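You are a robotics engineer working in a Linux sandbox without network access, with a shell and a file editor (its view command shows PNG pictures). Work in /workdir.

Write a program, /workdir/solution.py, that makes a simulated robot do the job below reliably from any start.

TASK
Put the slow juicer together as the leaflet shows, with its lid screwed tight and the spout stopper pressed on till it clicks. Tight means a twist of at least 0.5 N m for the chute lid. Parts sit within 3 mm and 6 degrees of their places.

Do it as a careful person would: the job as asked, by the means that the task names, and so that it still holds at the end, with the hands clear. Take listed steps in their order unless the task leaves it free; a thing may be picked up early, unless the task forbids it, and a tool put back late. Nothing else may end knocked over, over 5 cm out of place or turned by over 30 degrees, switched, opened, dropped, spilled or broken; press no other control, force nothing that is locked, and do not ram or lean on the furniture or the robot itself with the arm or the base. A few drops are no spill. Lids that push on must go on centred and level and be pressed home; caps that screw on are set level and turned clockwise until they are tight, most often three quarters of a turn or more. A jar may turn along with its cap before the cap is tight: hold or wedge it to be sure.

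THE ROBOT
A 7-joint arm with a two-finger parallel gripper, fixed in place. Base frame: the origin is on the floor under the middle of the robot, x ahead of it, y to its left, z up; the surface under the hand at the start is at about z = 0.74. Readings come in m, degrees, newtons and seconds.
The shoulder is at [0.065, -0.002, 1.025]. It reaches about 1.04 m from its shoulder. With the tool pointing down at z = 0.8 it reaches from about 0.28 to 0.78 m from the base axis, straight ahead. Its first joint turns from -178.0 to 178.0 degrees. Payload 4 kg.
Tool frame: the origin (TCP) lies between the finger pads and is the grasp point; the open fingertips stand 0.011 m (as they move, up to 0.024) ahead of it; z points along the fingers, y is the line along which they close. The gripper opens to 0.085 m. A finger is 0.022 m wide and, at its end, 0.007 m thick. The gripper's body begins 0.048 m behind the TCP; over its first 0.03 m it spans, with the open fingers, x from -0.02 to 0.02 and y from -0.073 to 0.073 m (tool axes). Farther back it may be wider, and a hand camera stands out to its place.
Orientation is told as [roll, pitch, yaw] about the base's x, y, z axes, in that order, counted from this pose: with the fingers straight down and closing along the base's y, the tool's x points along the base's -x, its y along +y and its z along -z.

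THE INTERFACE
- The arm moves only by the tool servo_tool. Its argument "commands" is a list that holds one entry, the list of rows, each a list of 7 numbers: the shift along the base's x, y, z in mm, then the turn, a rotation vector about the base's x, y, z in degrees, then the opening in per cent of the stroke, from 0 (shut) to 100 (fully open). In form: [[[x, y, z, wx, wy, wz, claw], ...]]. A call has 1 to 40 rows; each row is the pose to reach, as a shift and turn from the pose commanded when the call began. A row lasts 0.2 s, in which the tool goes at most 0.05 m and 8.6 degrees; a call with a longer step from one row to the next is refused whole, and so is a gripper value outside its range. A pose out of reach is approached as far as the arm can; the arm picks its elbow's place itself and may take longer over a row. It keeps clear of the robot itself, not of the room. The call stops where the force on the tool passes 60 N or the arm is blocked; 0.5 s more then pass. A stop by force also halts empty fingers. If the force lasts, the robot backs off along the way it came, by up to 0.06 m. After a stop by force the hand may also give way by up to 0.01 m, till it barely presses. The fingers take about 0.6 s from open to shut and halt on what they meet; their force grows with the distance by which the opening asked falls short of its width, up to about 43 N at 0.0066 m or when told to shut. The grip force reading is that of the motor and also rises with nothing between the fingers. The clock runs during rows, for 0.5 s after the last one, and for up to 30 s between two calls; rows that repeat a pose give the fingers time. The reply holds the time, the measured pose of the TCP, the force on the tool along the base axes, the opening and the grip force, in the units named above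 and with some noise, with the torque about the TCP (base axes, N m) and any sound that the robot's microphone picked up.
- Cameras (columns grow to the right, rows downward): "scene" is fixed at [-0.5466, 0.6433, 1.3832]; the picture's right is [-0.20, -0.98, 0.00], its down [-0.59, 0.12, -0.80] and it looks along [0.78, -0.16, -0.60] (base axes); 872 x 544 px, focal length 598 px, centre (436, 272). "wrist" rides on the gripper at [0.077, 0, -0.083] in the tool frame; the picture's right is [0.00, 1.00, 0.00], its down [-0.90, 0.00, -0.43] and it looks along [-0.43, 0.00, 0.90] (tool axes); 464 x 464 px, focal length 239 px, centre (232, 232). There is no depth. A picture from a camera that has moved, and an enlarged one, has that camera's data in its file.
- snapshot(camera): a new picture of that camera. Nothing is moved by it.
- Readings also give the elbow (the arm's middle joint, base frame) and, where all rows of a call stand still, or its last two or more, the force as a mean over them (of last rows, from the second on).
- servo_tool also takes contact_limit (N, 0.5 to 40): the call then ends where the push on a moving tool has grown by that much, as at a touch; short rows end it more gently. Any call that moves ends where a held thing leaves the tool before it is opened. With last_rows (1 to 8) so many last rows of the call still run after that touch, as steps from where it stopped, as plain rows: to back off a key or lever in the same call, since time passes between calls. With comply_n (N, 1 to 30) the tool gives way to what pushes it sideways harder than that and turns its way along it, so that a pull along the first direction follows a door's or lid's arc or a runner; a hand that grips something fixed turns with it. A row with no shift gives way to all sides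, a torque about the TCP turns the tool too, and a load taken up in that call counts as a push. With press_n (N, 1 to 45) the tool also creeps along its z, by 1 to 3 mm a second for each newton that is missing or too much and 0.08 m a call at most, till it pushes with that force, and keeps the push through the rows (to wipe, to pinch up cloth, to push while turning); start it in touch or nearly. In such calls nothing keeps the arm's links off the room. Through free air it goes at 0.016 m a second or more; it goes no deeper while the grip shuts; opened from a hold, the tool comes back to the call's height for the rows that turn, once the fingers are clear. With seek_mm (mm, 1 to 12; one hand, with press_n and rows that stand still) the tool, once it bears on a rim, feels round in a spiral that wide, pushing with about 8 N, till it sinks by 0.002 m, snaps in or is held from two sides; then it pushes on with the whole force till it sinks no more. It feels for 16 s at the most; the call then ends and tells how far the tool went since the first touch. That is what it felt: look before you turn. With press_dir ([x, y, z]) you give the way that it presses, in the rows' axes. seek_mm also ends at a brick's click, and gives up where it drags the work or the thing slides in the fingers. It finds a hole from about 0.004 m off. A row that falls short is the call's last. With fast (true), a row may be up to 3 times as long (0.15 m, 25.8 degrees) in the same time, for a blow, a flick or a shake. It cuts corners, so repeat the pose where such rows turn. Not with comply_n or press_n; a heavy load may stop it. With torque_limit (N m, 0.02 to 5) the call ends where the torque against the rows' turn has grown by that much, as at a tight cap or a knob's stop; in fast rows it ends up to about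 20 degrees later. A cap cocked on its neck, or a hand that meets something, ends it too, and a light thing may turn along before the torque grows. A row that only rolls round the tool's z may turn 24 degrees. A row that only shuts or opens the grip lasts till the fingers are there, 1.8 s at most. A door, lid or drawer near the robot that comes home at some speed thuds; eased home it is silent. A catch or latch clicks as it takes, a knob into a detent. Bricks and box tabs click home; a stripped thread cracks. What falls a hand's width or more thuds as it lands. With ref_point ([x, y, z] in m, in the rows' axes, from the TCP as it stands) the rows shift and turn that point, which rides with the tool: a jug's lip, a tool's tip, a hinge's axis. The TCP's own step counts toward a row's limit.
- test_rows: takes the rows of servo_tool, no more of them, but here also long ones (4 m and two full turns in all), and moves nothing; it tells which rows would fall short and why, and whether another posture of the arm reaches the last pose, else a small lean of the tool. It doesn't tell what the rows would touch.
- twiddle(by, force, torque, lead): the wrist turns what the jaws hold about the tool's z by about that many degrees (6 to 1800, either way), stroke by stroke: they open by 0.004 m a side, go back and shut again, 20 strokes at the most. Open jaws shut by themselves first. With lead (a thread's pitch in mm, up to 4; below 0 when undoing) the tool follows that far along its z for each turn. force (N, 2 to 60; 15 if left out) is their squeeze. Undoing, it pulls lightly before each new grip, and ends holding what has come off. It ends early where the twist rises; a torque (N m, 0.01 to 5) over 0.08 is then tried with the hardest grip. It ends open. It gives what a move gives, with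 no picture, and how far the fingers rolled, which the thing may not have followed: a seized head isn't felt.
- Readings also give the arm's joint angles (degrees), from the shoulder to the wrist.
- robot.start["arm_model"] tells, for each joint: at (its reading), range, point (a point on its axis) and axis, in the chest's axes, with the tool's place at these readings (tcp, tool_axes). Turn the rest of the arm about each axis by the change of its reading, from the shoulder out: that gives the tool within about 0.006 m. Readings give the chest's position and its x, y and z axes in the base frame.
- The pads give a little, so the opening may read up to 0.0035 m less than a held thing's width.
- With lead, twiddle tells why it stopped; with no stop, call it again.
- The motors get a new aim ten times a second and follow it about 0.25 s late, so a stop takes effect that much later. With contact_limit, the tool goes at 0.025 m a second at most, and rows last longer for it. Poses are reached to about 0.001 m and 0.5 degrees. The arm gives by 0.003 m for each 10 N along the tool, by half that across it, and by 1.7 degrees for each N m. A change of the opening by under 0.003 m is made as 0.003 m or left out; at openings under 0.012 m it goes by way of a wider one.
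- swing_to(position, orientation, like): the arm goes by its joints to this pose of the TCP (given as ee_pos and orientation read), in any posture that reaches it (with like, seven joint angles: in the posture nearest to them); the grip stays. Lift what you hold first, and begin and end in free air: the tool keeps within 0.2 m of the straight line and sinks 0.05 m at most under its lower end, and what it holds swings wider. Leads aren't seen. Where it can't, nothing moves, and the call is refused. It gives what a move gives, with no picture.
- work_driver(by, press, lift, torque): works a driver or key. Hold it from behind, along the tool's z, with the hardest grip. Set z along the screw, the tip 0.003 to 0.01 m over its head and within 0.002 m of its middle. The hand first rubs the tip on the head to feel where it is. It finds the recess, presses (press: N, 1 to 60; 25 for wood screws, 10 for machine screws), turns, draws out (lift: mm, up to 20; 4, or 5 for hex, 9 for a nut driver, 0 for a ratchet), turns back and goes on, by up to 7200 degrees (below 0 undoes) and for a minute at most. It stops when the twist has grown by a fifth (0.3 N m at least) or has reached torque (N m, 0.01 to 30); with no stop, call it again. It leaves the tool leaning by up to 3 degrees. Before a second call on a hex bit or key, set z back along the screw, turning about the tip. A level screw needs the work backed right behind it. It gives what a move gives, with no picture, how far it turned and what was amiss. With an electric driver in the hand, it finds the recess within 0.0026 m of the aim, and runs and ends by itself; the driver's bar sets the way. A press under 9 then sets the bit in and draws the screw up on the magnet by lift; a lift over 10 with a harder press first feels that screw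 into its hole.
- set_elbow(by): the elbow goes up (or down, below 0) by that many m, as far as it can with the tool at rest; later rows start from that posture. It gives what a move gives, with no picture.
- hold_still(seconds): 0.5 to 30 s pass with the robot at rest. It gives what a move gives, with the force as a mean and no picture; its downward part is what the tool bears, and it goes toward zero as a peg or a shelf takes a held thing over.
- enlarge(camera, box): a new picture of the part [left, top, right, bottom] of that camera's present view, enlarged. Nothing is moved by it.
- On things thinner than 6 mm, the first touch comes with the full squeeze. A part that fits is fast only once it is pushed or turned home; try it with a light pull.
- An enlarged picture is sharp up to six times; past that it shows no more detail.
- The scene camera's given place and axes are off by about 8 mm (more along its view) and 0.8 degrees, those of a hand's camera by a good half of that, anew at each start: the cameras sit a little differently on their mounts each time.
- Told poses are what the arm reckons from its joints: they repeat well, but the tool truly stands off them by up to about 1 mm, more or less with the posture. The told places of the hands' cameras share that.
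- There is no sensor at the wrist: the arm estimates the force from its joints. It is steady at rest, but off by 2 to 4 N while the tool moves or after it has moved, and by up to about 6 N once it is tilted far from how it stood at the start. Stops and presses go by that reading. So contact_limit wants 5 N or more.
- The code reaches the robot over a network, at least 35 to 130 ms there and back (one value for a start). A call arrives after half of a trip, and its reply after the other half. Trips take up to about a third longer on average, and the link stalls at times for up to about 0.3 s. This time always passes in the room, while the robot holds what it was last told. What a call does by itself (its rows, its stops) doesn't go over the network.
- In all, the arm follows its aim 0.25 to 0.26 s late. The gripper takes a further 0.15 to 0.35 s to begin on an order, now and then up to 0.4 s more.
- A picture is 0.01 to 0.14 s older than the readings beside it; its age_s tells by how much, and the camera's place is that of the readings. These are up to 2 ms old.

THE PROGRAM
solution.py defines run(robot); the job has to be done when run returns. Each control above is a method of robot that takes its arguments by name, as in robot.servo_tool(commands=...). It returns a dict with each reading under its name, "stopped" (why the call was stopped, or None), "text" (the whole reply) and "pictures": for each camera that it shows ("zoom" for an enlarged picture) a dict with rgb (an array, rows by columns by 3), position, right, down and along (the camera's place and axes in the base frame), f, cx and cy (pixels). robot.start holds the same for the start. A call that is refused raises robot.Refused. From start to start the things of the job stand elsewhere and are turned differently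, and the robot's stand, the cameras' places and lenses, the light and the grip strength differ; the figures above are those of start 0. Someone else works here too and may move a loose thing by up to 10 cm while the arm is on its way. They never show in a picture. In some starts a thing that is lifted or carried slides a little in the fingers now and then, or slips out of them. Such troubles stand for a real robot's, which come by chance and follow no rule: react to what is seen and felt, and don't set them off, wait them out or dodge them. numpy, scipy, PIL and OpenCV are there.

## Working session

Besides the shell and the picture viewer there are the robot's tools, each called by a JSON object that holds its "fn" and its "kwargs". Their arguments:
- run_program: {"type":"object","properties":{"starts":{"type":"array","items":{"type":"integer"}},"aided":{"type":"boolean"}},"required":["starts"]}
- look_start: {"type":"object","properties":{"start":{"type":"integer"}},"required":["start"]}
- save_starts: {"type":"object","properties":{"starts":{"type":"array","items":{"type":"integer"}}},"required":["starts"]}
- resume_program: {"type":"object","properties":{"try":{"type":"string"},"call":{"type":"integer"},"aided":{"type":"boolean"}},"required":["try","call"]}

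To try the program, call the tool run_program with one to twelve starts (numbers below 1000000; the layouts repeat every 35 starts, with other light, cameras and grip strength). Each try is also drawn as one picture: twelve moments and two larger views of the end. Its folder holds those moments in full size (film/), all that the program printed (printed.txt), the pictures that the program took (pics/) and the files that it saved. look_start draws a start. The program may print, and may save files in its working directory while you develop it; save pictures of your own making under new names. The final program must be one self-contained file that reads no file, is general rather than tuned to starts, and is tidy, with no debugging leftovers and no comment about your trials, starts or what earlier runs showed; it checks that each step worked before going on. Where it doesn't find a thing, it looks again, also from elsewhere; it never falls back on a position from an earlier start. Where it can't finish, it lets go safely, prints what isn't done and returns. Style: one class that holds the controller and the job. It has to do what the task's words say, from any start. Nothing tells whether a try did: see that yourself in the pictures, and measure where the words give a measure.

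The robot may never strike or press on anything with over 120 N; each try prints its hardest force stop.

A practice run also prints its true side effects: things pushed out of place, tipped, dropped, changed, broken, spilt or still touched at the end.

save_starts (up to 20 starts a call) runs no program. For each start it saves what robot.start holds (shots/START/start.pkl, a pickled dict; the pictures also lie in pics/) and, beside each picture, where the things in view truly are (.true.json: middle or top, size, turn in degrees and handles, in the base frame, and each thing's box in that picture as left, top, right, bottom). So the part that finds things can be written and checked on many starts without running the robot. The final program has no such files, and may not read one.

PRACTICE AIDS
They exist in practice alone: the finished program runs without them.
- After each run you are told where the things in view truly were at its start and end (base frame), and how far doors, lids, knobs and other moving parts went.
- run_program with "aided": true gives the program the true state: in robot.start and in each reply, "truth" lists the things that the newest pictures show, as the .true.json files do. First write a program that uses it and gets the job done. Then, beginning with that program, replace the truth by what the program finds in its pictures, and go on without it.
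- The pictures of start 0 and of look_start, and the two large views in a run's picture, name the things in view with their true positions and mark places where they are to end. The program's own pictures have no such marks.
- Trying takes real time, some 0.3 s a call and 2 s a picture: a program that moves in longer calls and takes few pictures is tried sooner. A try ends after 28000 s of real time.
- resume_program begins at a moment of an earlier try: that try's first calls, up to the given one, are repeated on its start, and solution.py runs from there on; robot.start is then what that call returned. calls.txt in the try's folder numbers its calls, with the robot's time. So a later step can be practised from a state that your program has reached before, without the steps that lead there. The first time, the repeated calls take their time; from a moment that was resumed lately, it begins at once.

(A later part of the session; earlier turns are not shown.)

View /workdir/tmp/m0.png

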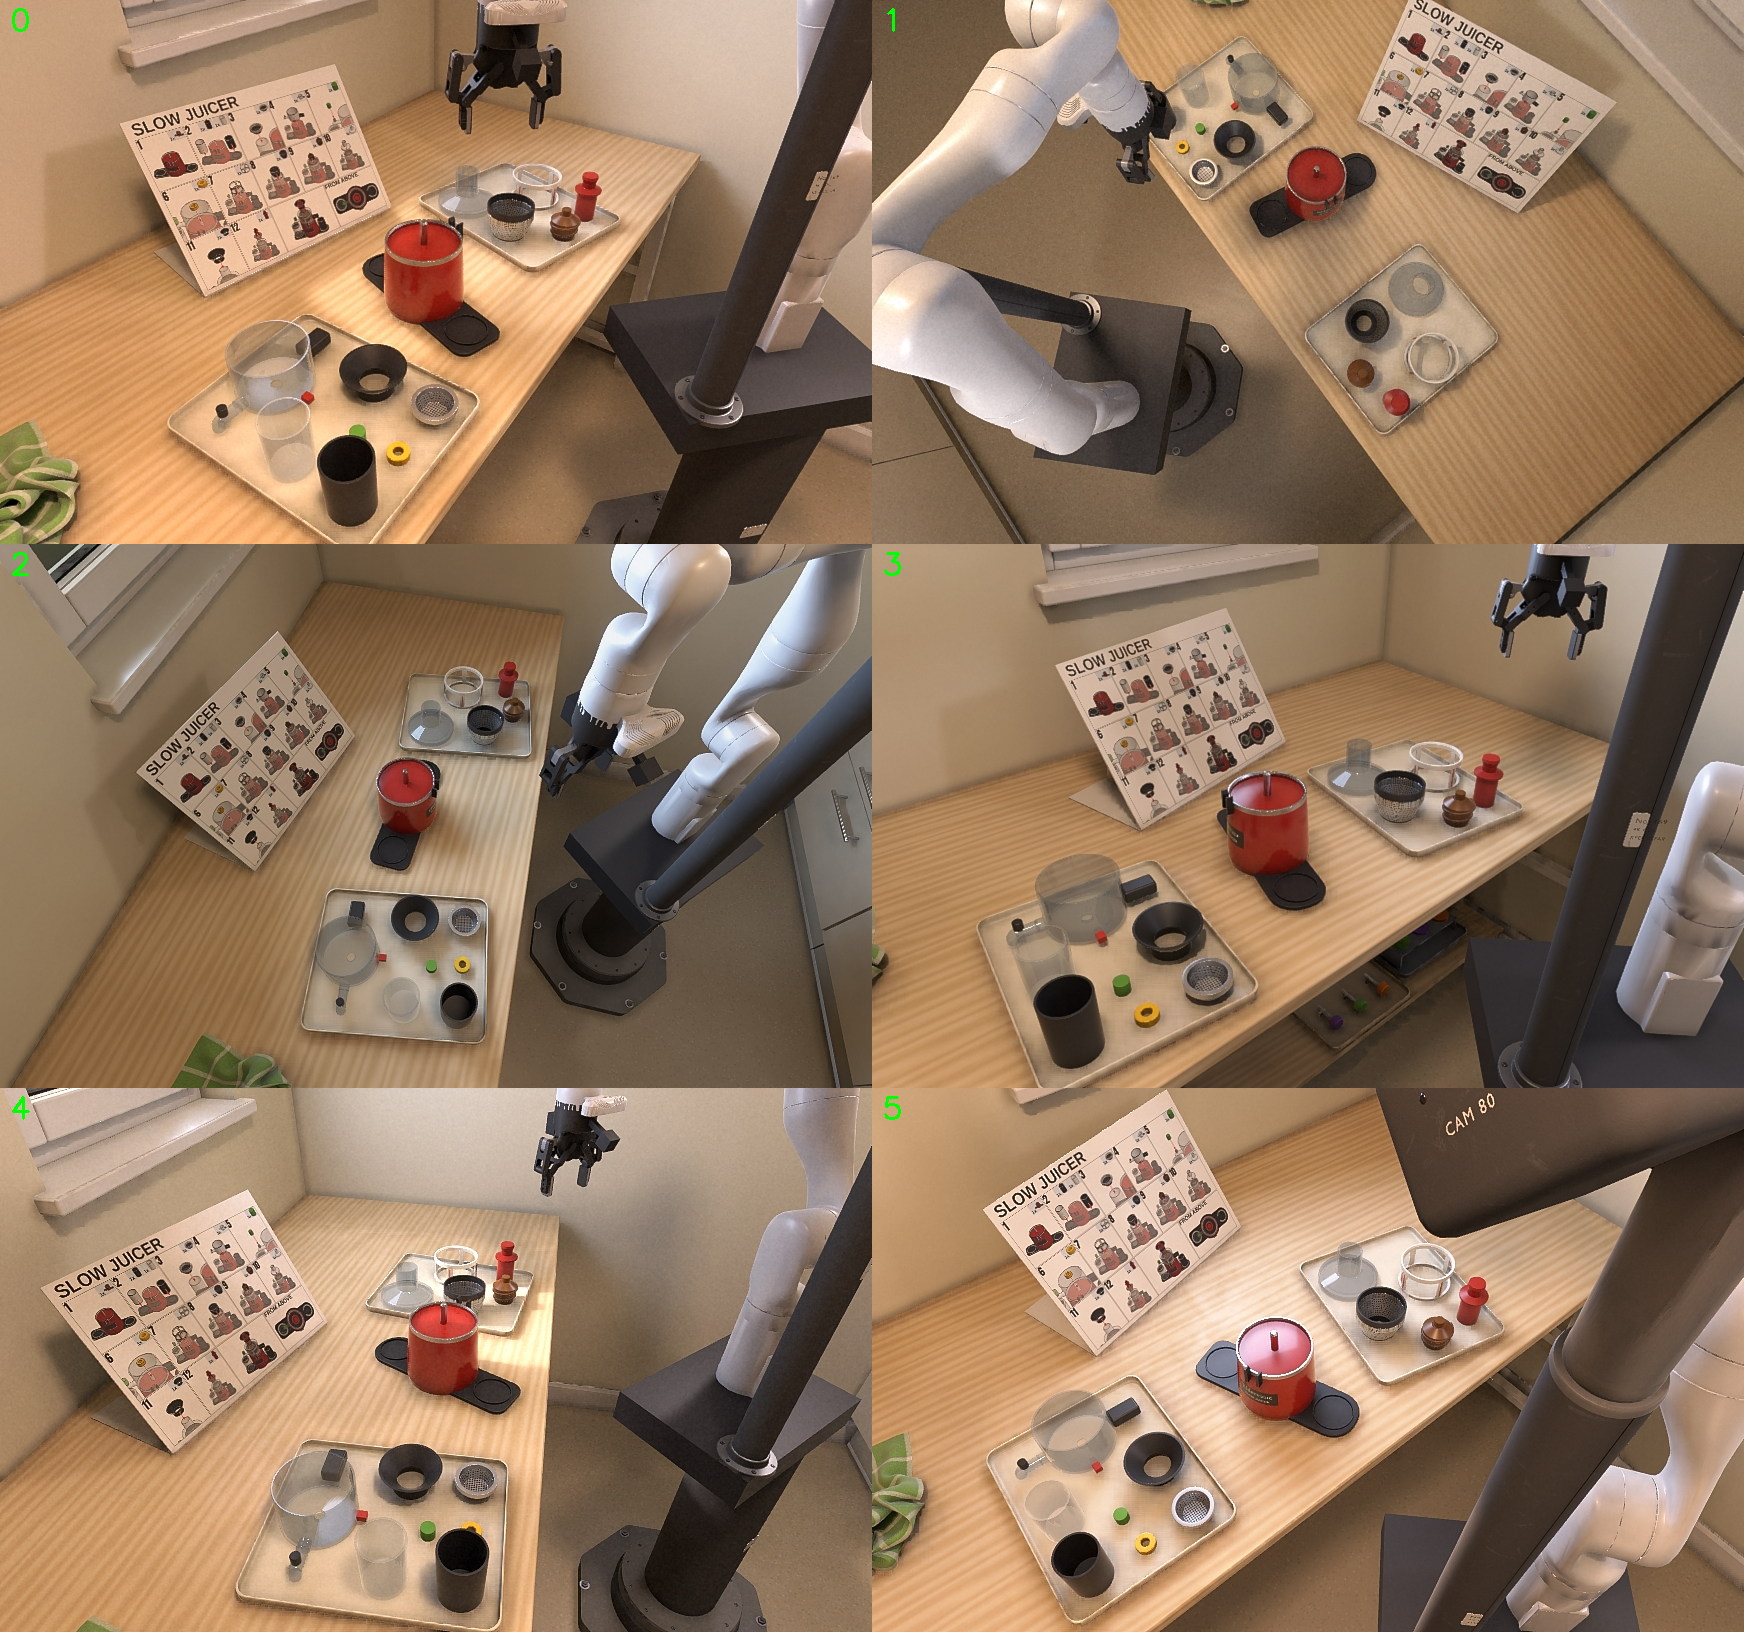

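View /workdir/tmp/m2.png

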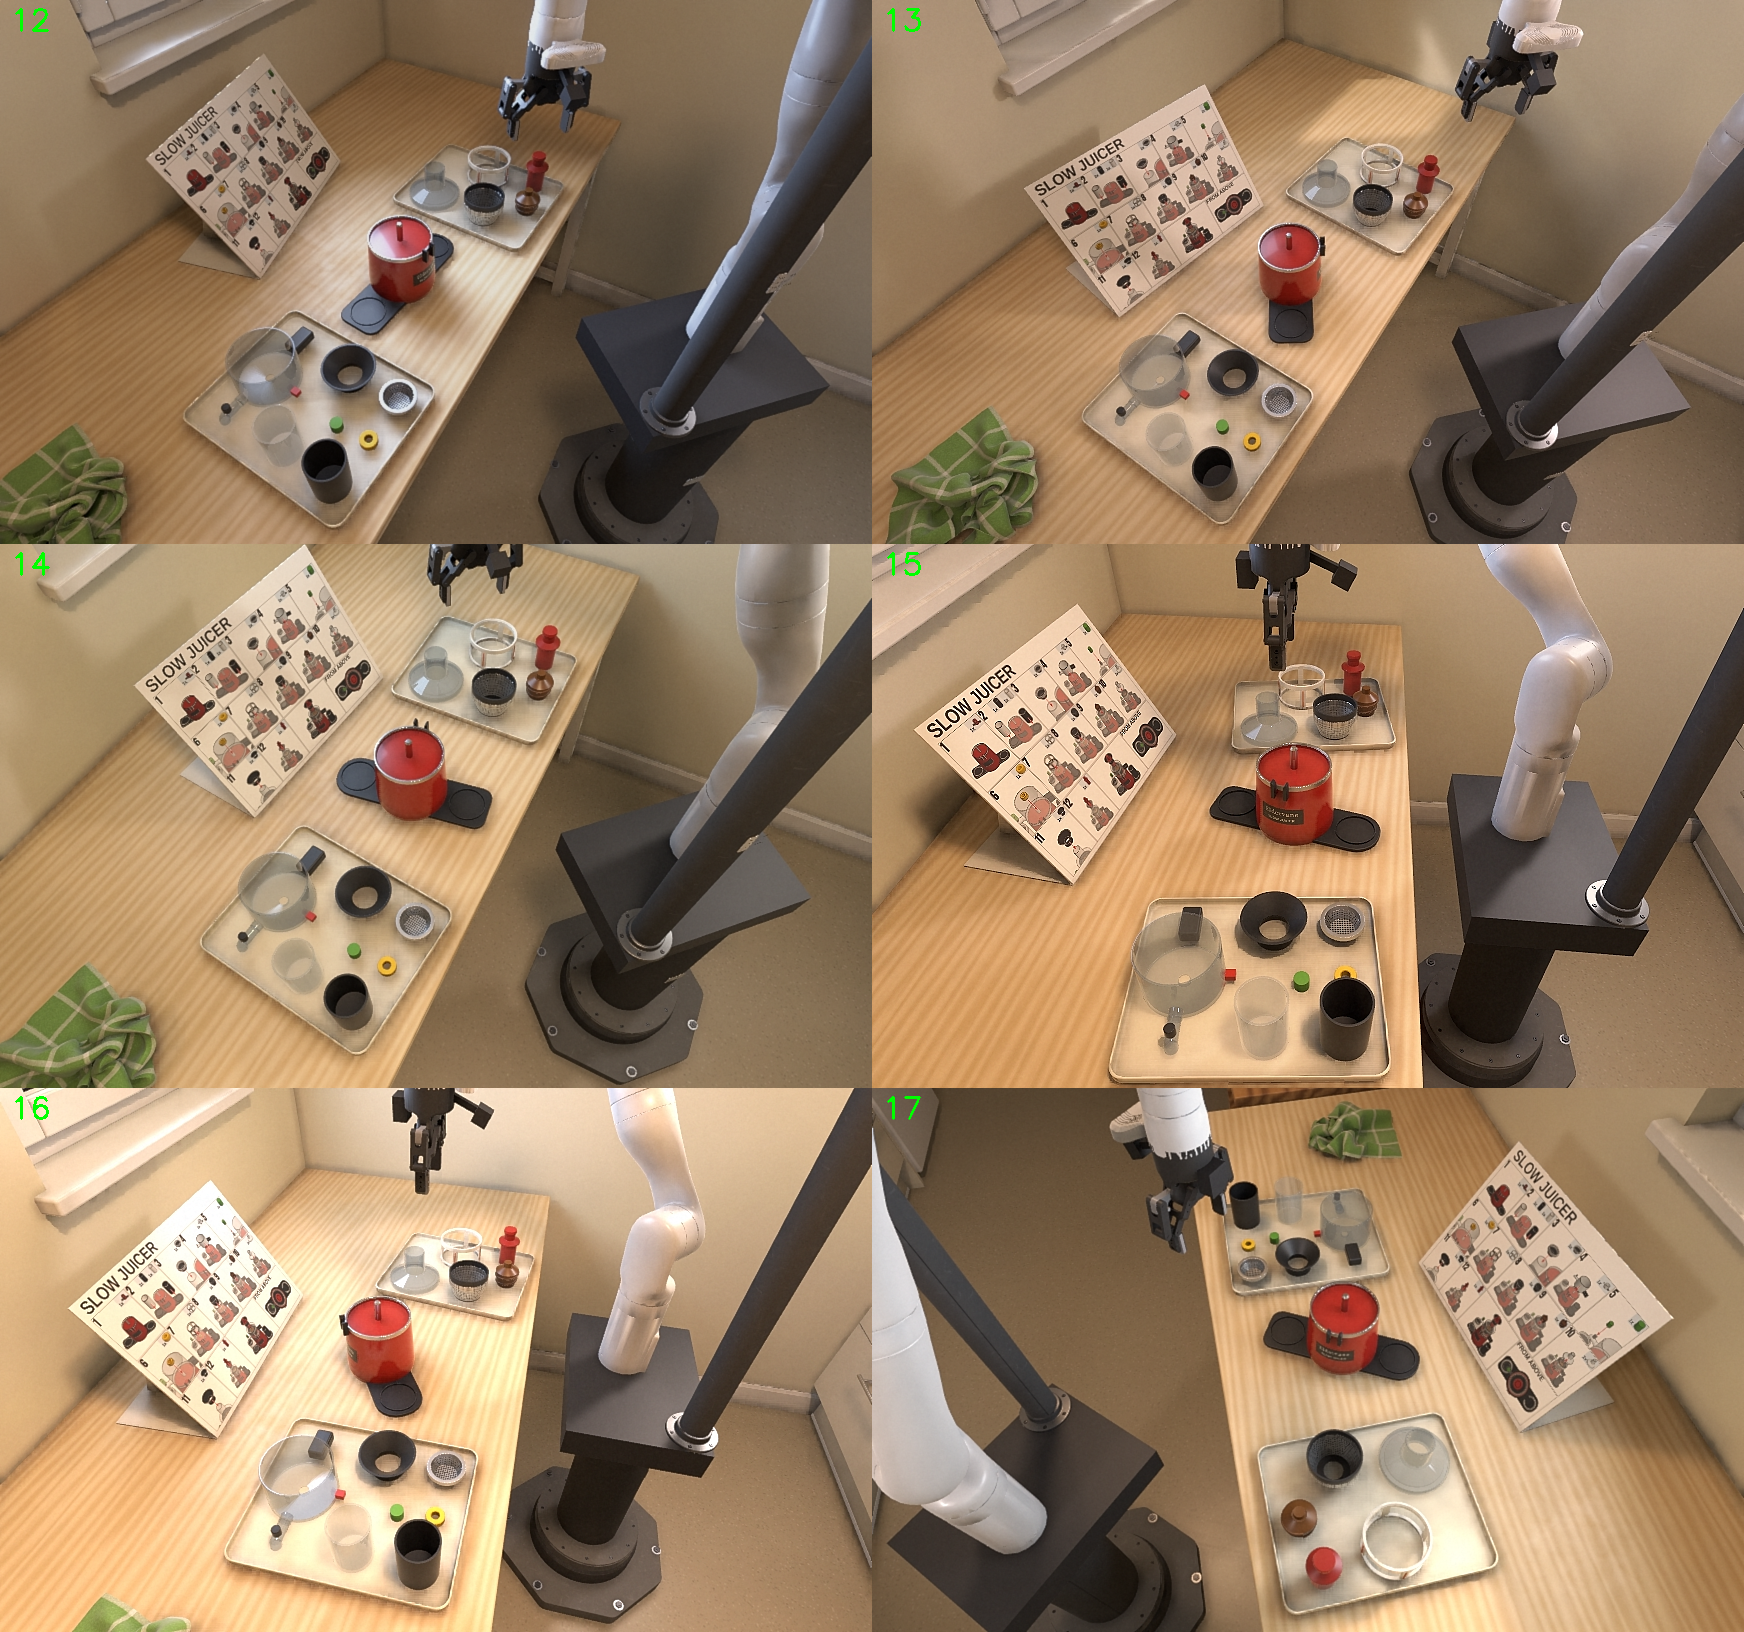

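```bash
cd /workdir && cat > tmp/rel.py <<'EOF'
import pickle, numpy as np, cv2, json
np.set_printoptions(precision=4,suppress=True,linewidth=200)
from collections import defaultdict
R=defaultdict(list)
for s in range(20):
    t=json.load(open(f'shots/{s}/pics/000_scene.true.json'))['things']
    T={x['name']:x for x in t}
    for x in t:
        if 'tray' in x['name'] or 'leaf' in x['name']:
            if s in (1,3,14,15): print(s,x)
    for n,x in T.items():
        for ref in ('feed hopper','strainer basket'):
            r=T[ref]
            if np.hypot(*(np.array(x['centre'])-r['centre'])[:2])<0.23 and abs(x['yaw']-r['yaw'])<1.1:
                a=np.radians(r['yaw']);c,sn=np.cos(a),np.sin(a)
                d=np.array(x['centre'])-r['centre']
                R[(ref,n)].append([c*d[0]+sn*d[1],-sn*d[0]+c*d[1],*x['size'],*x['foot_top_z']])
    print(s,T['juicer base']['size'],T['juicer base']['foot_top_z'], 'r base %.3f bowl %.3f cup %.3f lid %.3f cage %.3f auger %.3f'%tuple(np.hypot(T[n]['centre'][0]-.06,T[n]['centre'][1]) for n in('juicer base','juicer bowl','juice cup','chute lid','wiper cage','pressing auger')))
for k,v in R.items():
    v=np.array(v);print(k,len(v),v.mean(0),v.std(0))
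EOF
python tmp/rel.py
```

```text
0 [0.3, 0.136, 0.155] [0.74, 0.895] r base 0.543 bowl 0.751 cup 0.741 lid 0.598 cage 0.515 auger 0.383
1 {'name': 'juicer bowl tray', 'centre': [0.172, 0.66, 0.748], 'size': [0.27, 0.33, 0.016], 'yaw': -42.0, 'tilt': 0, 'foot_top_z': [0.74, 0.756], 'box': [277, 36, 441, 201]}
1 [0.3, 0.136, 0.155] [0.74, 0.895] r base 0.615 bowl 0.747 cup 0.704 lid 0.673 cage 0.655 auger 0.508
2 [0.3, 0.136, 0.155] [0.74, 0.895] r base 0.600 bowl 0.759 cup 0.715 lid 0.617 cage 0.613 auger 0.468
3 {'name': 'juicer tray', 'centre': [0.548, 0.274, 0.748], 'size': [0.27, 0.33, 0.016], 'yaw': -53.0, 'tilt': 0, 'foot_top_z': [0.74, 0.756], 'box': [435, 196, 651, 314]}
3 [0.3, 0.136, 0.155] [0.74, 0.895] r base 0.587 bowl 0.758 cup 0.750 lid 0.645 cage 0.588 auger 0.444
4 [0.3, 0.136, 0.155] [0.74, 0.895] r base 0.557 bowl 0.791 cup 0.753 lid 0.695 cage 0.647 auger 0.501
5 [0.3, 0.136, 0.155] [0.74, 0.895] r base 0.512 bowl 0.722 cup 0.690 lid 0.658 cage 0.612 auger 0.465
6 [0.3, 0.136, 0.155] [0.74, 0.895] r base 0.389 bowl 0.594 cup 0.585 lid 0.556 cage 0.536 auger 0.388
7 [0.3, 0.136, 0.155] [0.74, 0.895] r base 0.598 bowl 0.781 cup 0.762 lid 0.645 cage 0.565 auger 0.432
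8 [0.3, 0.136, 0.155] [0.74, 0.895] r base 0.513 bowl 0.781 cup 0.762 lid 0.556 cage 0.533 auger 0.386
9 [0.3, 0.136, 0.155] [0.74, 0.895] r base 0.615 bowl 0.838 cup 0.799 lid 0.650 cage 0.598 auger 0.453
10 [0.3, 0.136, 0.155] [0.74, 0.895] r base 0.515 bowl 0.708 cup 0.675 lid 0.659 cage 0.621 auger 0.473
11 [0.3, 0.136, 0.155] [0.74, 0.895] r base 0.577 bowl 0.815 cup 0.798 lid 0.626 cage 0.579 auger 0.433
12 [0.3, 0.136, 0.155] [0.74, 0.895] r base 0.596 bowl 0.802 cup 0.784 lid 0.658 cage 0.613 auger 0.467
13 [0.3, 0.136, 0.155] [0.74, 0.895] r base 0.594 bowl 0.809 cup 0.786 lid 0.659 cage 0.612 auger 0.466
14 {'name': 'juicer tray', 'centre': [0.569, 0.206, 0.748], 'size': [0.27, 0.33, 0.016], 'yaw': -44.0, 'tilt': 0, 'foot_top_z': [0.74, 0.756], 'box': [391, 72, 577, 201]}
14 {'name': 'juicer leaflet', 'centre': [0.581, 0.637, 0.873], 'size': [0.42, 0.193, 0.265], 'yaw': -50.0, 'tilt': 0, 'foot_top_z': [0.74, 1.005], 'box': [134, 1, 383, 275]}
14 [0.3, 0.136, 0.155] [0.74, 0.895] r base 0.522 bowl 0.725 cup 0.710 lid 0.615 cage 0.593 auger 0.446
15 {'name': 'juicer leaflet', 'centre': [0.839, -0.003, 0.873], 'size': [0.42, 0.193, 0.265], 'yaw': -97.0, 'tilt': 0, 'foot_top_z': [0.74, 1.005], 'box': [41, 60, 304, 342]}
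15 [0.3, 0.136, 0.155] [0.74, 0.895] r base 0.387 bowl 0.610 cup 0.574 lid 0.526 cage 0.559 auger 0.430
16 [0.3, 0.136, 0.155] [0.74, 0.895] r base 0.491 bowl 0.665 cup 0.653 lid 0.505 cage 0.480 auger 0.333
17 [0.3, 0.136, 0.155] [0.74, 0.895] r base 0.626 bowl 0.836 cup 0.817 lid 0.647 cage 0.594 auger 0.449
18 [0.3, 0.136, 0.155] [0.74, 0.895] r base 0.582 bowl 0.800 cup 0.782 lid 0.592 cage 0.539 auger 0.394
19 [0.3, 0.136, 0.155] [0.74, 0.895] r base 0.408 bowl 0.649 cup 0.643 lid 0.517 cage 0.498 auger 0.351
('feed hopper', 'juice cup') 20 [-0.155   0.0073  0.063   0.063   0.085   0.744   0.829 ] [0.0004 0.0008 0.     0.     0.     0.     0.    ]
('feed hopper', 'pulp cup') 20 [-0.1572 -0.0896  0.063   0.063   0.085   0.744   0.829 ] [0.0005 0.0008 0.     0.     0.     0.     0.    ]
('feed hopper', 'foam sieve') 20 [ 0.0068 -0.096   0.063   0.063   0.024   0.744   0.768 ] [0.0005 0.0004 0.     0.     0.     0.     0.    ]
('feed hopper', 'juicer bowl') 20 [-0.0763  0.1104  0.21    0.124   0.075   0.744   0.819 ] [0.0006 0.0005 0.     0.     0.     0.     0.    ]
('feed hopper', 'shaft seal') 20 [-0.0752 -0.0959  0.03    0.03    0.012   0.744   0.756 ] [0.0007 0.0005 0.     0.     0.     0.     0.    ]
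('strainer basket', 'wiper cage') 20 [0.1401 0.0597 0.102  0.102  0.058  0.744  0.802 ] [0.0005 0.0006 0.     0.     0.     0.     0.    ]
('strainer basket', 'strainer basket') 20 [0.    0.    0.09  0.09  0.066 0.744 0.81 ] [0. 0. 0. 0. 0. 0. 0.]
('strainer basket', 'pressing auger') 20 [ 0.0749 -0.0732  0.054   0.054   0.06    0.744   0.804 ] [0.0004 0.0005 0.     0.     0.     0.     0.    ]
('feed hopper', 'feed hopper') 20 [0.    0.    0.094 0.094 0.04  0.744 0.784] [0. 0. 0. 0. 0. 0. 0.]
('strainer basket', 'fruit pusher') 20 [ 0.1598 -0.0552  0.052   0.052   0.096   0.744   0.84  ] [0.0005 0.0007 0.     0.     0.     0.     0.    ]
('feed hopper', 'spout stopper') 20 [-0.083  -0.0379  0.021   0.021   0.018   0.744   0.762 ] [0.0005 0.0005 0.     0.     0.     0.     0.    ]
('strainer basket', 'chute lid') 20 [0.0123 0.1349 0.119  0.119  0.08   0.744  0.824 ] [0.0009 0.0004 0.     0.     0.     0.     0.    ]
('feed hopper', 'juicer bowl tray') 1 [-0.0746  0.0216  0.27    0.33    0.016   0.74    0.756 ] [0. 0. 0. 0. 0. 0. 0.]
('strainer basket', 'juicer tray') 14 [0.0702 0.0449 0.27   0.33   0.016  0.74   0.756 ] [0.0005 0.0003 0.     0.     0.     0.     0.    ]
```

```bash
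cd /workdir && cat > tmp/w.py <<'EOF'
import pickle, numpy as np, cv2, json
from scipy.spatial.transform import Rotation as Rot
np.set_printoptions(precision=4,suppress=True,linewidth=200)
ims=[]
for s in range(20):
    d=pickle.load(open(f'shots/{s}/start.pkl','rb'))
    p=d['pictures']['wrist']
    R=Rot.from_euler('xyz',d['orientation'],degrees=True).as_matrix()@np.diag([-1,1,-1])
    print(s,R.T@(np.array(p['position'])-d['ee_pos']),R.T@p['along'],R.T@p['right'],p['f'],p['cx'],p['cy'],p.keys() if s==0 else '')
    if s<12: ims.append(p['rgb'][:,:,::-1])
cv2.imwrite('tmp/w.png',np.vstack([np.hstack(ims[i:i+4]) for i in (0,4,8)]))
print({k:v for k,v in d.items() if k not in('pictures','arm_model','text')})
EOF
python tmp/w.py
cat > solution.py <<'EOF'
import numpy as np, time, os, sys
def run(robot):
    print(os.getcwd(), os.listdir('.'), sys.version, [a for a in dir(robot) if not a.startswith('_')])
    t=time.time()
    r=robot.servo_tool(commands=[[[0,0,10*i,0,0,-8*i,100] for i in range(1,6)]])
    print(time.time()-t, r.keys(), r.get('pictures',{}).keys()); print(r['text']); print(r.get('truth'))
    t=time.time()
    r=robot.snapshot(camera='wrist')
    print(time.time()-t, r.keys(), r['text'], r['truth'])
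    r=robot.enlarge(camera='wrist',box=[100,100,300,300])
    print(r.keys(), {k:(v.shape if k=='rgb' else v) for k,v in r['pictures']['zoom'].items()})
    r=robot.enlarge(camera='wrist',box=[0,0,464,464])
    print(r.keys(), {k:(v.shape if k=='rgb' else v) for k,v in r['pictures']['zoom'].items()})
    r=robot.enlarge(camera='wrist',box=[100,100,300,200])
    print(r.keys(), {k:(v.shape if k=='rgb' else v) for k,v in r['pictures']['zoom'].items()})
    r=robot.test_rows(commands=[[[0,300,0,0,0,0,100],[0,400,-300,0,0,0,100],[0,450,-300,0,0,0,100],[0,500,-300,0,0,0,100]]])
    print(r)
    r=robot.hold_still(seconds=0.5); print(r)
    for x in robot.start['truth'] if isinstance(robot.start['truth'],list) else []: print(x)
    print(type(robot.start['truth']))
    p=robot.start['pictures']['scene']
    for c in [(0.45,0.03,0.81),(0.44,0.43,.786),(0.34,0.40,.78),(0.35,0.28,.755),(0.55,0.37,.78),(0.55,0.45,.76),(0.45,0.28,.76),(0.48,-0.37,.77),(.38,-.3,.78),(.53,-.23,.78)]:
        d=np.array(c)-p['position']; z=d@p['along']; u=p['cx']+p['f']*d@p['right']/z; v=p['cy']+p['f']*d@p['down']/z
        w=110 if c in[(0.45,0.03,0.81),(0.55,0.37,.78)] else 73
        robot.enlarge(camera='scene',box=[int(u-w),int(v-w*.625),int(u+w),min(544,int(v+w*.625))])
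EOF
```

```text
0 [ 0.0762 -0.0003 -0.0828] [-0.43    0.0008  0.9029] [ 0.0008  1.     -0.0005] 239.1 232.0 232.0 dict_keys(['position', 'right', 'down', 'along', 'f', 'cx', 'cy', 'age_s', 'rgb'])
1 [ 0.0757 -0.0002 -0.0825] [-0.4317  0.0001  0.902 ] [0.0003 1.     0.    ] 239.1 232.0 232.0 
2 [ 0.0763 -0.0005 -0.0826] [-0.4294  0.      0.9031] [0.0012 1.     0.0005] 239.1 232.0 232.0 
3 [ 0.0765 -0.0003 -0.0827] [-0.43    0.0005  0.9028] [-0.0002  1.     -0.0005] 239.1 232.0 232.0 
4 [ 0.0761 -0.0006 -0.0824] [-0.4308 -0.0005  0.9025] [-0.      1.      0.0005] 239.1 232.0 232.0 
5 [ 0.076  -0.0002 -0.0826] [-0.4295  0.0005  0.9031] [-0.0003  1.     -0.0007] 239.1 232.0 232.0 
6 [ 0.0761  0.0001 -0.0827] [-0.4299  0.0005  0.9028] [-0.0005  1.     -0.0008] 239.1 232.0 232.0 
7 [ 0.0761 -0.0002 -0.0825] [-0.4295 -0.0005  0.903 ] [0.0014 1.     0.0012] 239.1 232.0 232.0 
8 [ 0.0758 -0.0005 -0.0828] [-0.4301  0.0009  0.9028] [-0.0001  1.     -0.0011] 239.1 232.0 232.0 
9 [ 0.076  -0.0001 -0.0825] [-0.4292  0.0005  0.9033] [-0.0005  1.     -0.0008] 239.1 232.0 232.0 
10 [ 0.0761 -0.0001 -0.0824] [-0.4303  0.0014  0.9028] [-0.0009  1.     -0.002 ] 239.1 232.0 232.0 
11 [ 0.0766 -0.0002 -0.0826] [-0.4314  0.0003  0.9021] [ 0.0002  1.     -0.0001] 239.1 232.0 232.0 
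12 [ 0.076  -0.     -0.0829] [-0.4288 -0.      0.9034] [-0.0005  1.     -0.0001] 239.1 232.0 232.0 
13 [ 0.0762 -0.0002 -0.0827] [-0.43    0.0002  0.9028] [0.0006 1.     0.0001] 239.1 232.0 232.0 
14 [ 0.0758 -0.0004 -0.0824] [-0.4303  0.      0.9027] [-0.0008  1.     -0.0004] 239.1 232.0 232.0 
15 [ 0.0741  0.     -0.0789] [-0.4293  0.0003  0.9032] [-0.0005  1.     -0.0006] 239.1 232.0 232.0 
16 [ 0.0762 -0.0003 -0.083 ] [-0.4305  0.0003  0.9026] [ 0.0003  1.     -0.0002] 239.1 232.0 232.0 
17 [ 0.0762 -0.0004 -0.0827] [-0.4313 -0.0007  0.9023] [-0.0008  1.      0.0004] 239.1 232.0 232.0 
18 [ 0.076   0.     -0.0827] [-0.4298  0.0011  0.9029] [ 0.0008  1.     -0.0008] 239.1 232.0 232.0 
19 [ 0.0761 -0.0002 -0.0826] [-0.4311 -0.0002  0.9023] [0.0007 1.     0.0006] 239.1 232.0 232.0 
{'stopped': None, 'clock': 0.0, 'ee_pos': [0.4206, -0.1857, 1.1063], 'orientation': [0.0, 0.0, 0.0], 'force': [0.0, 0.0, 0.0], 'ft_torque': [0.0, 0.0, 0.0], 'grip_width': 0.0851, 'grasp_force': 0.1, 'joint angles': [-6.3, 13.0, 27.8, 81.7, -6.1, 86.8, -146.2], 'elbow': [0.156, -0.0168, 1.434], 'chest position': [0.0001, -0.0001, 1.0247], 'chest axes': [[1.0, 0.0, 0.0], [0.0, 1.0, 0.0], [0.0, 0.0, 1.0]]}
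```

{"fn": "run_program", "kwargs": {"starts": [15], "aided": true}}

```text
start 15: the program ran to its end; ended at 4 s after 17 calls; force stops 0; side effects: none; picture: runs/003_start15/film.png
truly, at the start (base frame, m): juicer base middle [0.446, 0.034, 0.817], turned 167.0 degrees; juice cup middle [0.436, 0.434, 0.786], turned -84.0 degrees; pulp cup middle [0.34, 0.425, 0.786], turned -84.0 degrees; foam sieve middle [0.351, 0.262, 0.756], turned -84.0 degrees; juicer bowl middle [0.547, 0.367, 0.781], turned -84.0 degrees; shaft seal middle [0.342, 0.343, 0.75], turned -84.0 degrees; wiper cage middle [0.477, -0.373, 0.773], turned -81.0 degrees; strainer basket middle [0.395, -0.245, 0.777], turned -81.0 degrees; pressing auger middle [0.335, -0.33, 0.774], turned -81.0 degrees; feed hopper middle [0.446, 0.279, 0.764], turned -84.0 degrees; fruit pusher middle [0.367, -0.412, 0.792], turned -81.0 degrees; spout stopper middle [0.399, 0.357, 0.753], turned -84.0 degrees; chute lid middle [0.531, -0.235, 0.784], turned -81.0 degrees; juicer leaflet middle [0.839, -0.003, 0.873], turned -97.0 degrees
truly, at the end (base frame, m): juicer base middle [0.446, 0.034, 0.817], turned 167.0 degrees; juice cup middle [0.436, 0.434, 0.786], turned -84.0 degrees; pulp cup middle [0.34, 0.425, 0.786], turned -84.0 degrees; foam sieve middle [0.351, 0.262, 0.756], turned -84.0 degrees; juicer bowl middle [0.547, 0.367, 0.781], turned -84.0 degrees; shaft seal middle [0.342, 0.343, 0.75], turned -84.0 degrees; wiper cage middle [0.477, -0.373, 0.773], turned -81.0 degrees; strainer basket middle [0.395, -0.245, 0.777], turned -81.0 degrees; pressing auger middle [0.335, -0.33, 0.774], turned -81.0 degrees; feed hopper middle [0.446, 0.279, 0.764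], turned -84.0 degrees; fruit pusher middle [0.367, -0.412, 0.792], turned -81.0 degrees; spout stopper middle [0.399, 0.357, 0.753], turned -84.0 degrees; chute lid middle [0.531, -0.235, 0.784], turned -81.0 degrees
'tilt': 0, 'foot_top_z': [0.744, 0.784]}, {'name': 'fruit pusher', 'centre': [0.367, -0.412, 0.792], 'size': [0.052, 0.052, 0.096], 'yaw': -81.0, 'tilt': 0, 'foot_top_z': [0.744, 0.84]}, {'name': 'spout stopper', 'centre': [0.399, 0.357, 0.753], 'size': [0.021, 0.021, 0.018], 'yaw': -84.0, 'tilt': 0, 'foot_top_z': [0.744, 0.762]}, {'name': 'chute lid', 'centre': [0.531, -0.235, 0.784], 'size': [0.119, 0.119, 0.08], 'yaw': -81.0, 'tilt': 0, 'foot_top_z': [0.744, 0.824]}], 'pictures': {}}
{'name': 'juicer base', 'centre': [0.446, 0.034, 0.817], 'size': [0.3, 0.136, 0.155], 'yaw': 167.0, 'tilt': 0, 'foot_top_z': [0.74, 0.895]}
{'name': 'juice cup', 'centre': [0.436, 0.434, 0.786], 'size': [0.063, 0.063, 0.085], 'yaw': -84.0, 'tilt': 0, 'foot_top_z': [0.744, 0.829]}
{'name': 'pulp cup', 'centre': [0.34, 0.425, 0.786], 'size': [0.063, 0.063, 0.085], 'yaw': -84.0, 'tilt': 0, 'foot_top_z': [0.744, 0.829]}
{'name': 'foam sieve', 'centre': [0.351, 0.262, 0.756], 'size': [0.063, 0.063, 0.024], 'yaw': -84.0, 'tilt': 0, 'foot_top_z': [0.744, 0.768]}
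{'name': 'juicer bowl', 'centre': [0.547, 0.367, 0.781], 'size': [0.21, 0.124, 0.075], 'yaw': -84.0, 'tilt': 0, 'foot_top_z': [0.744, 0.819]}
{'name': 'shaft seal', 'centre': [0.342, 0.343, 0.75], 'size': [0.03, 0.03, 0.012], 'yaw': -84.0, 'tilt': 0, 'foot_top_z': [0.744, 0.756]}
{'name': 'wiper cage', 'centre': [0.477, -0.373, 0.773], 'size': [0.102, 0.102, 0.058], 'yaw': -81.0, 'tilt': 0, 'foot_top_z': [0.744, 0.802]}
{'name': 'strainer basket', 'centre': [0.395, -0.245, 0.777], 'size': [0.09, 0.09, 0.066], 'yaw': -81.0, 'tilt': 0, 'foot_top_z': [0.744, 0.81]}
{'name': 'pressing auger', 'centre': [0.335, -0.33, 0.774], 'size': [0.054, 0.054, 0.06], 'yaw': -81.0, 'tilt': 0, 'foot_top_z': [0.744, 0.804]}
{'name': 'feed hopper', 'centre': [0.446, 0.279, 0.764], 'size': [0.094, 0.094, 0.04], 'yaw': -84.0, 'tilt': 0, 'foot_top_z': [0.744, 0.784]}
{'name': 'fruit pusher', 'centre': [0.367, -0.412, 0.792], 'size': [0.052, 0.052, 0.096], 'yaw': -81.0, 'tilt': 0, 'foot_top_z': [0.744, 0.84]}
{'name': 'spout stopper', 'centre': [0.399, 0.357, 0.753], 'size': [0.021, 0.021, 0.018], 'yaw': -84.0, 'tilt': 0, 'foot_top_z': [0.744, 0.762]}
{'name': 'chute lid', 'centre': [0.531, -0.235, 0.784], 'size': [0.119, 0.119, 0.08], 'yaw': -81.0, 'tilt': 0, 'foot_top_z': [0.744, 0.824]}
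{'name': 'juicer leaflet', 'centre': [0.839, -0.003, 0.873], 'size': [0.42, 0.193, 0.265], 'yaw': -97.0, 'tilt': 0, 'foot_top_z': [0.74, 1.005]}
<class 'list'>
```

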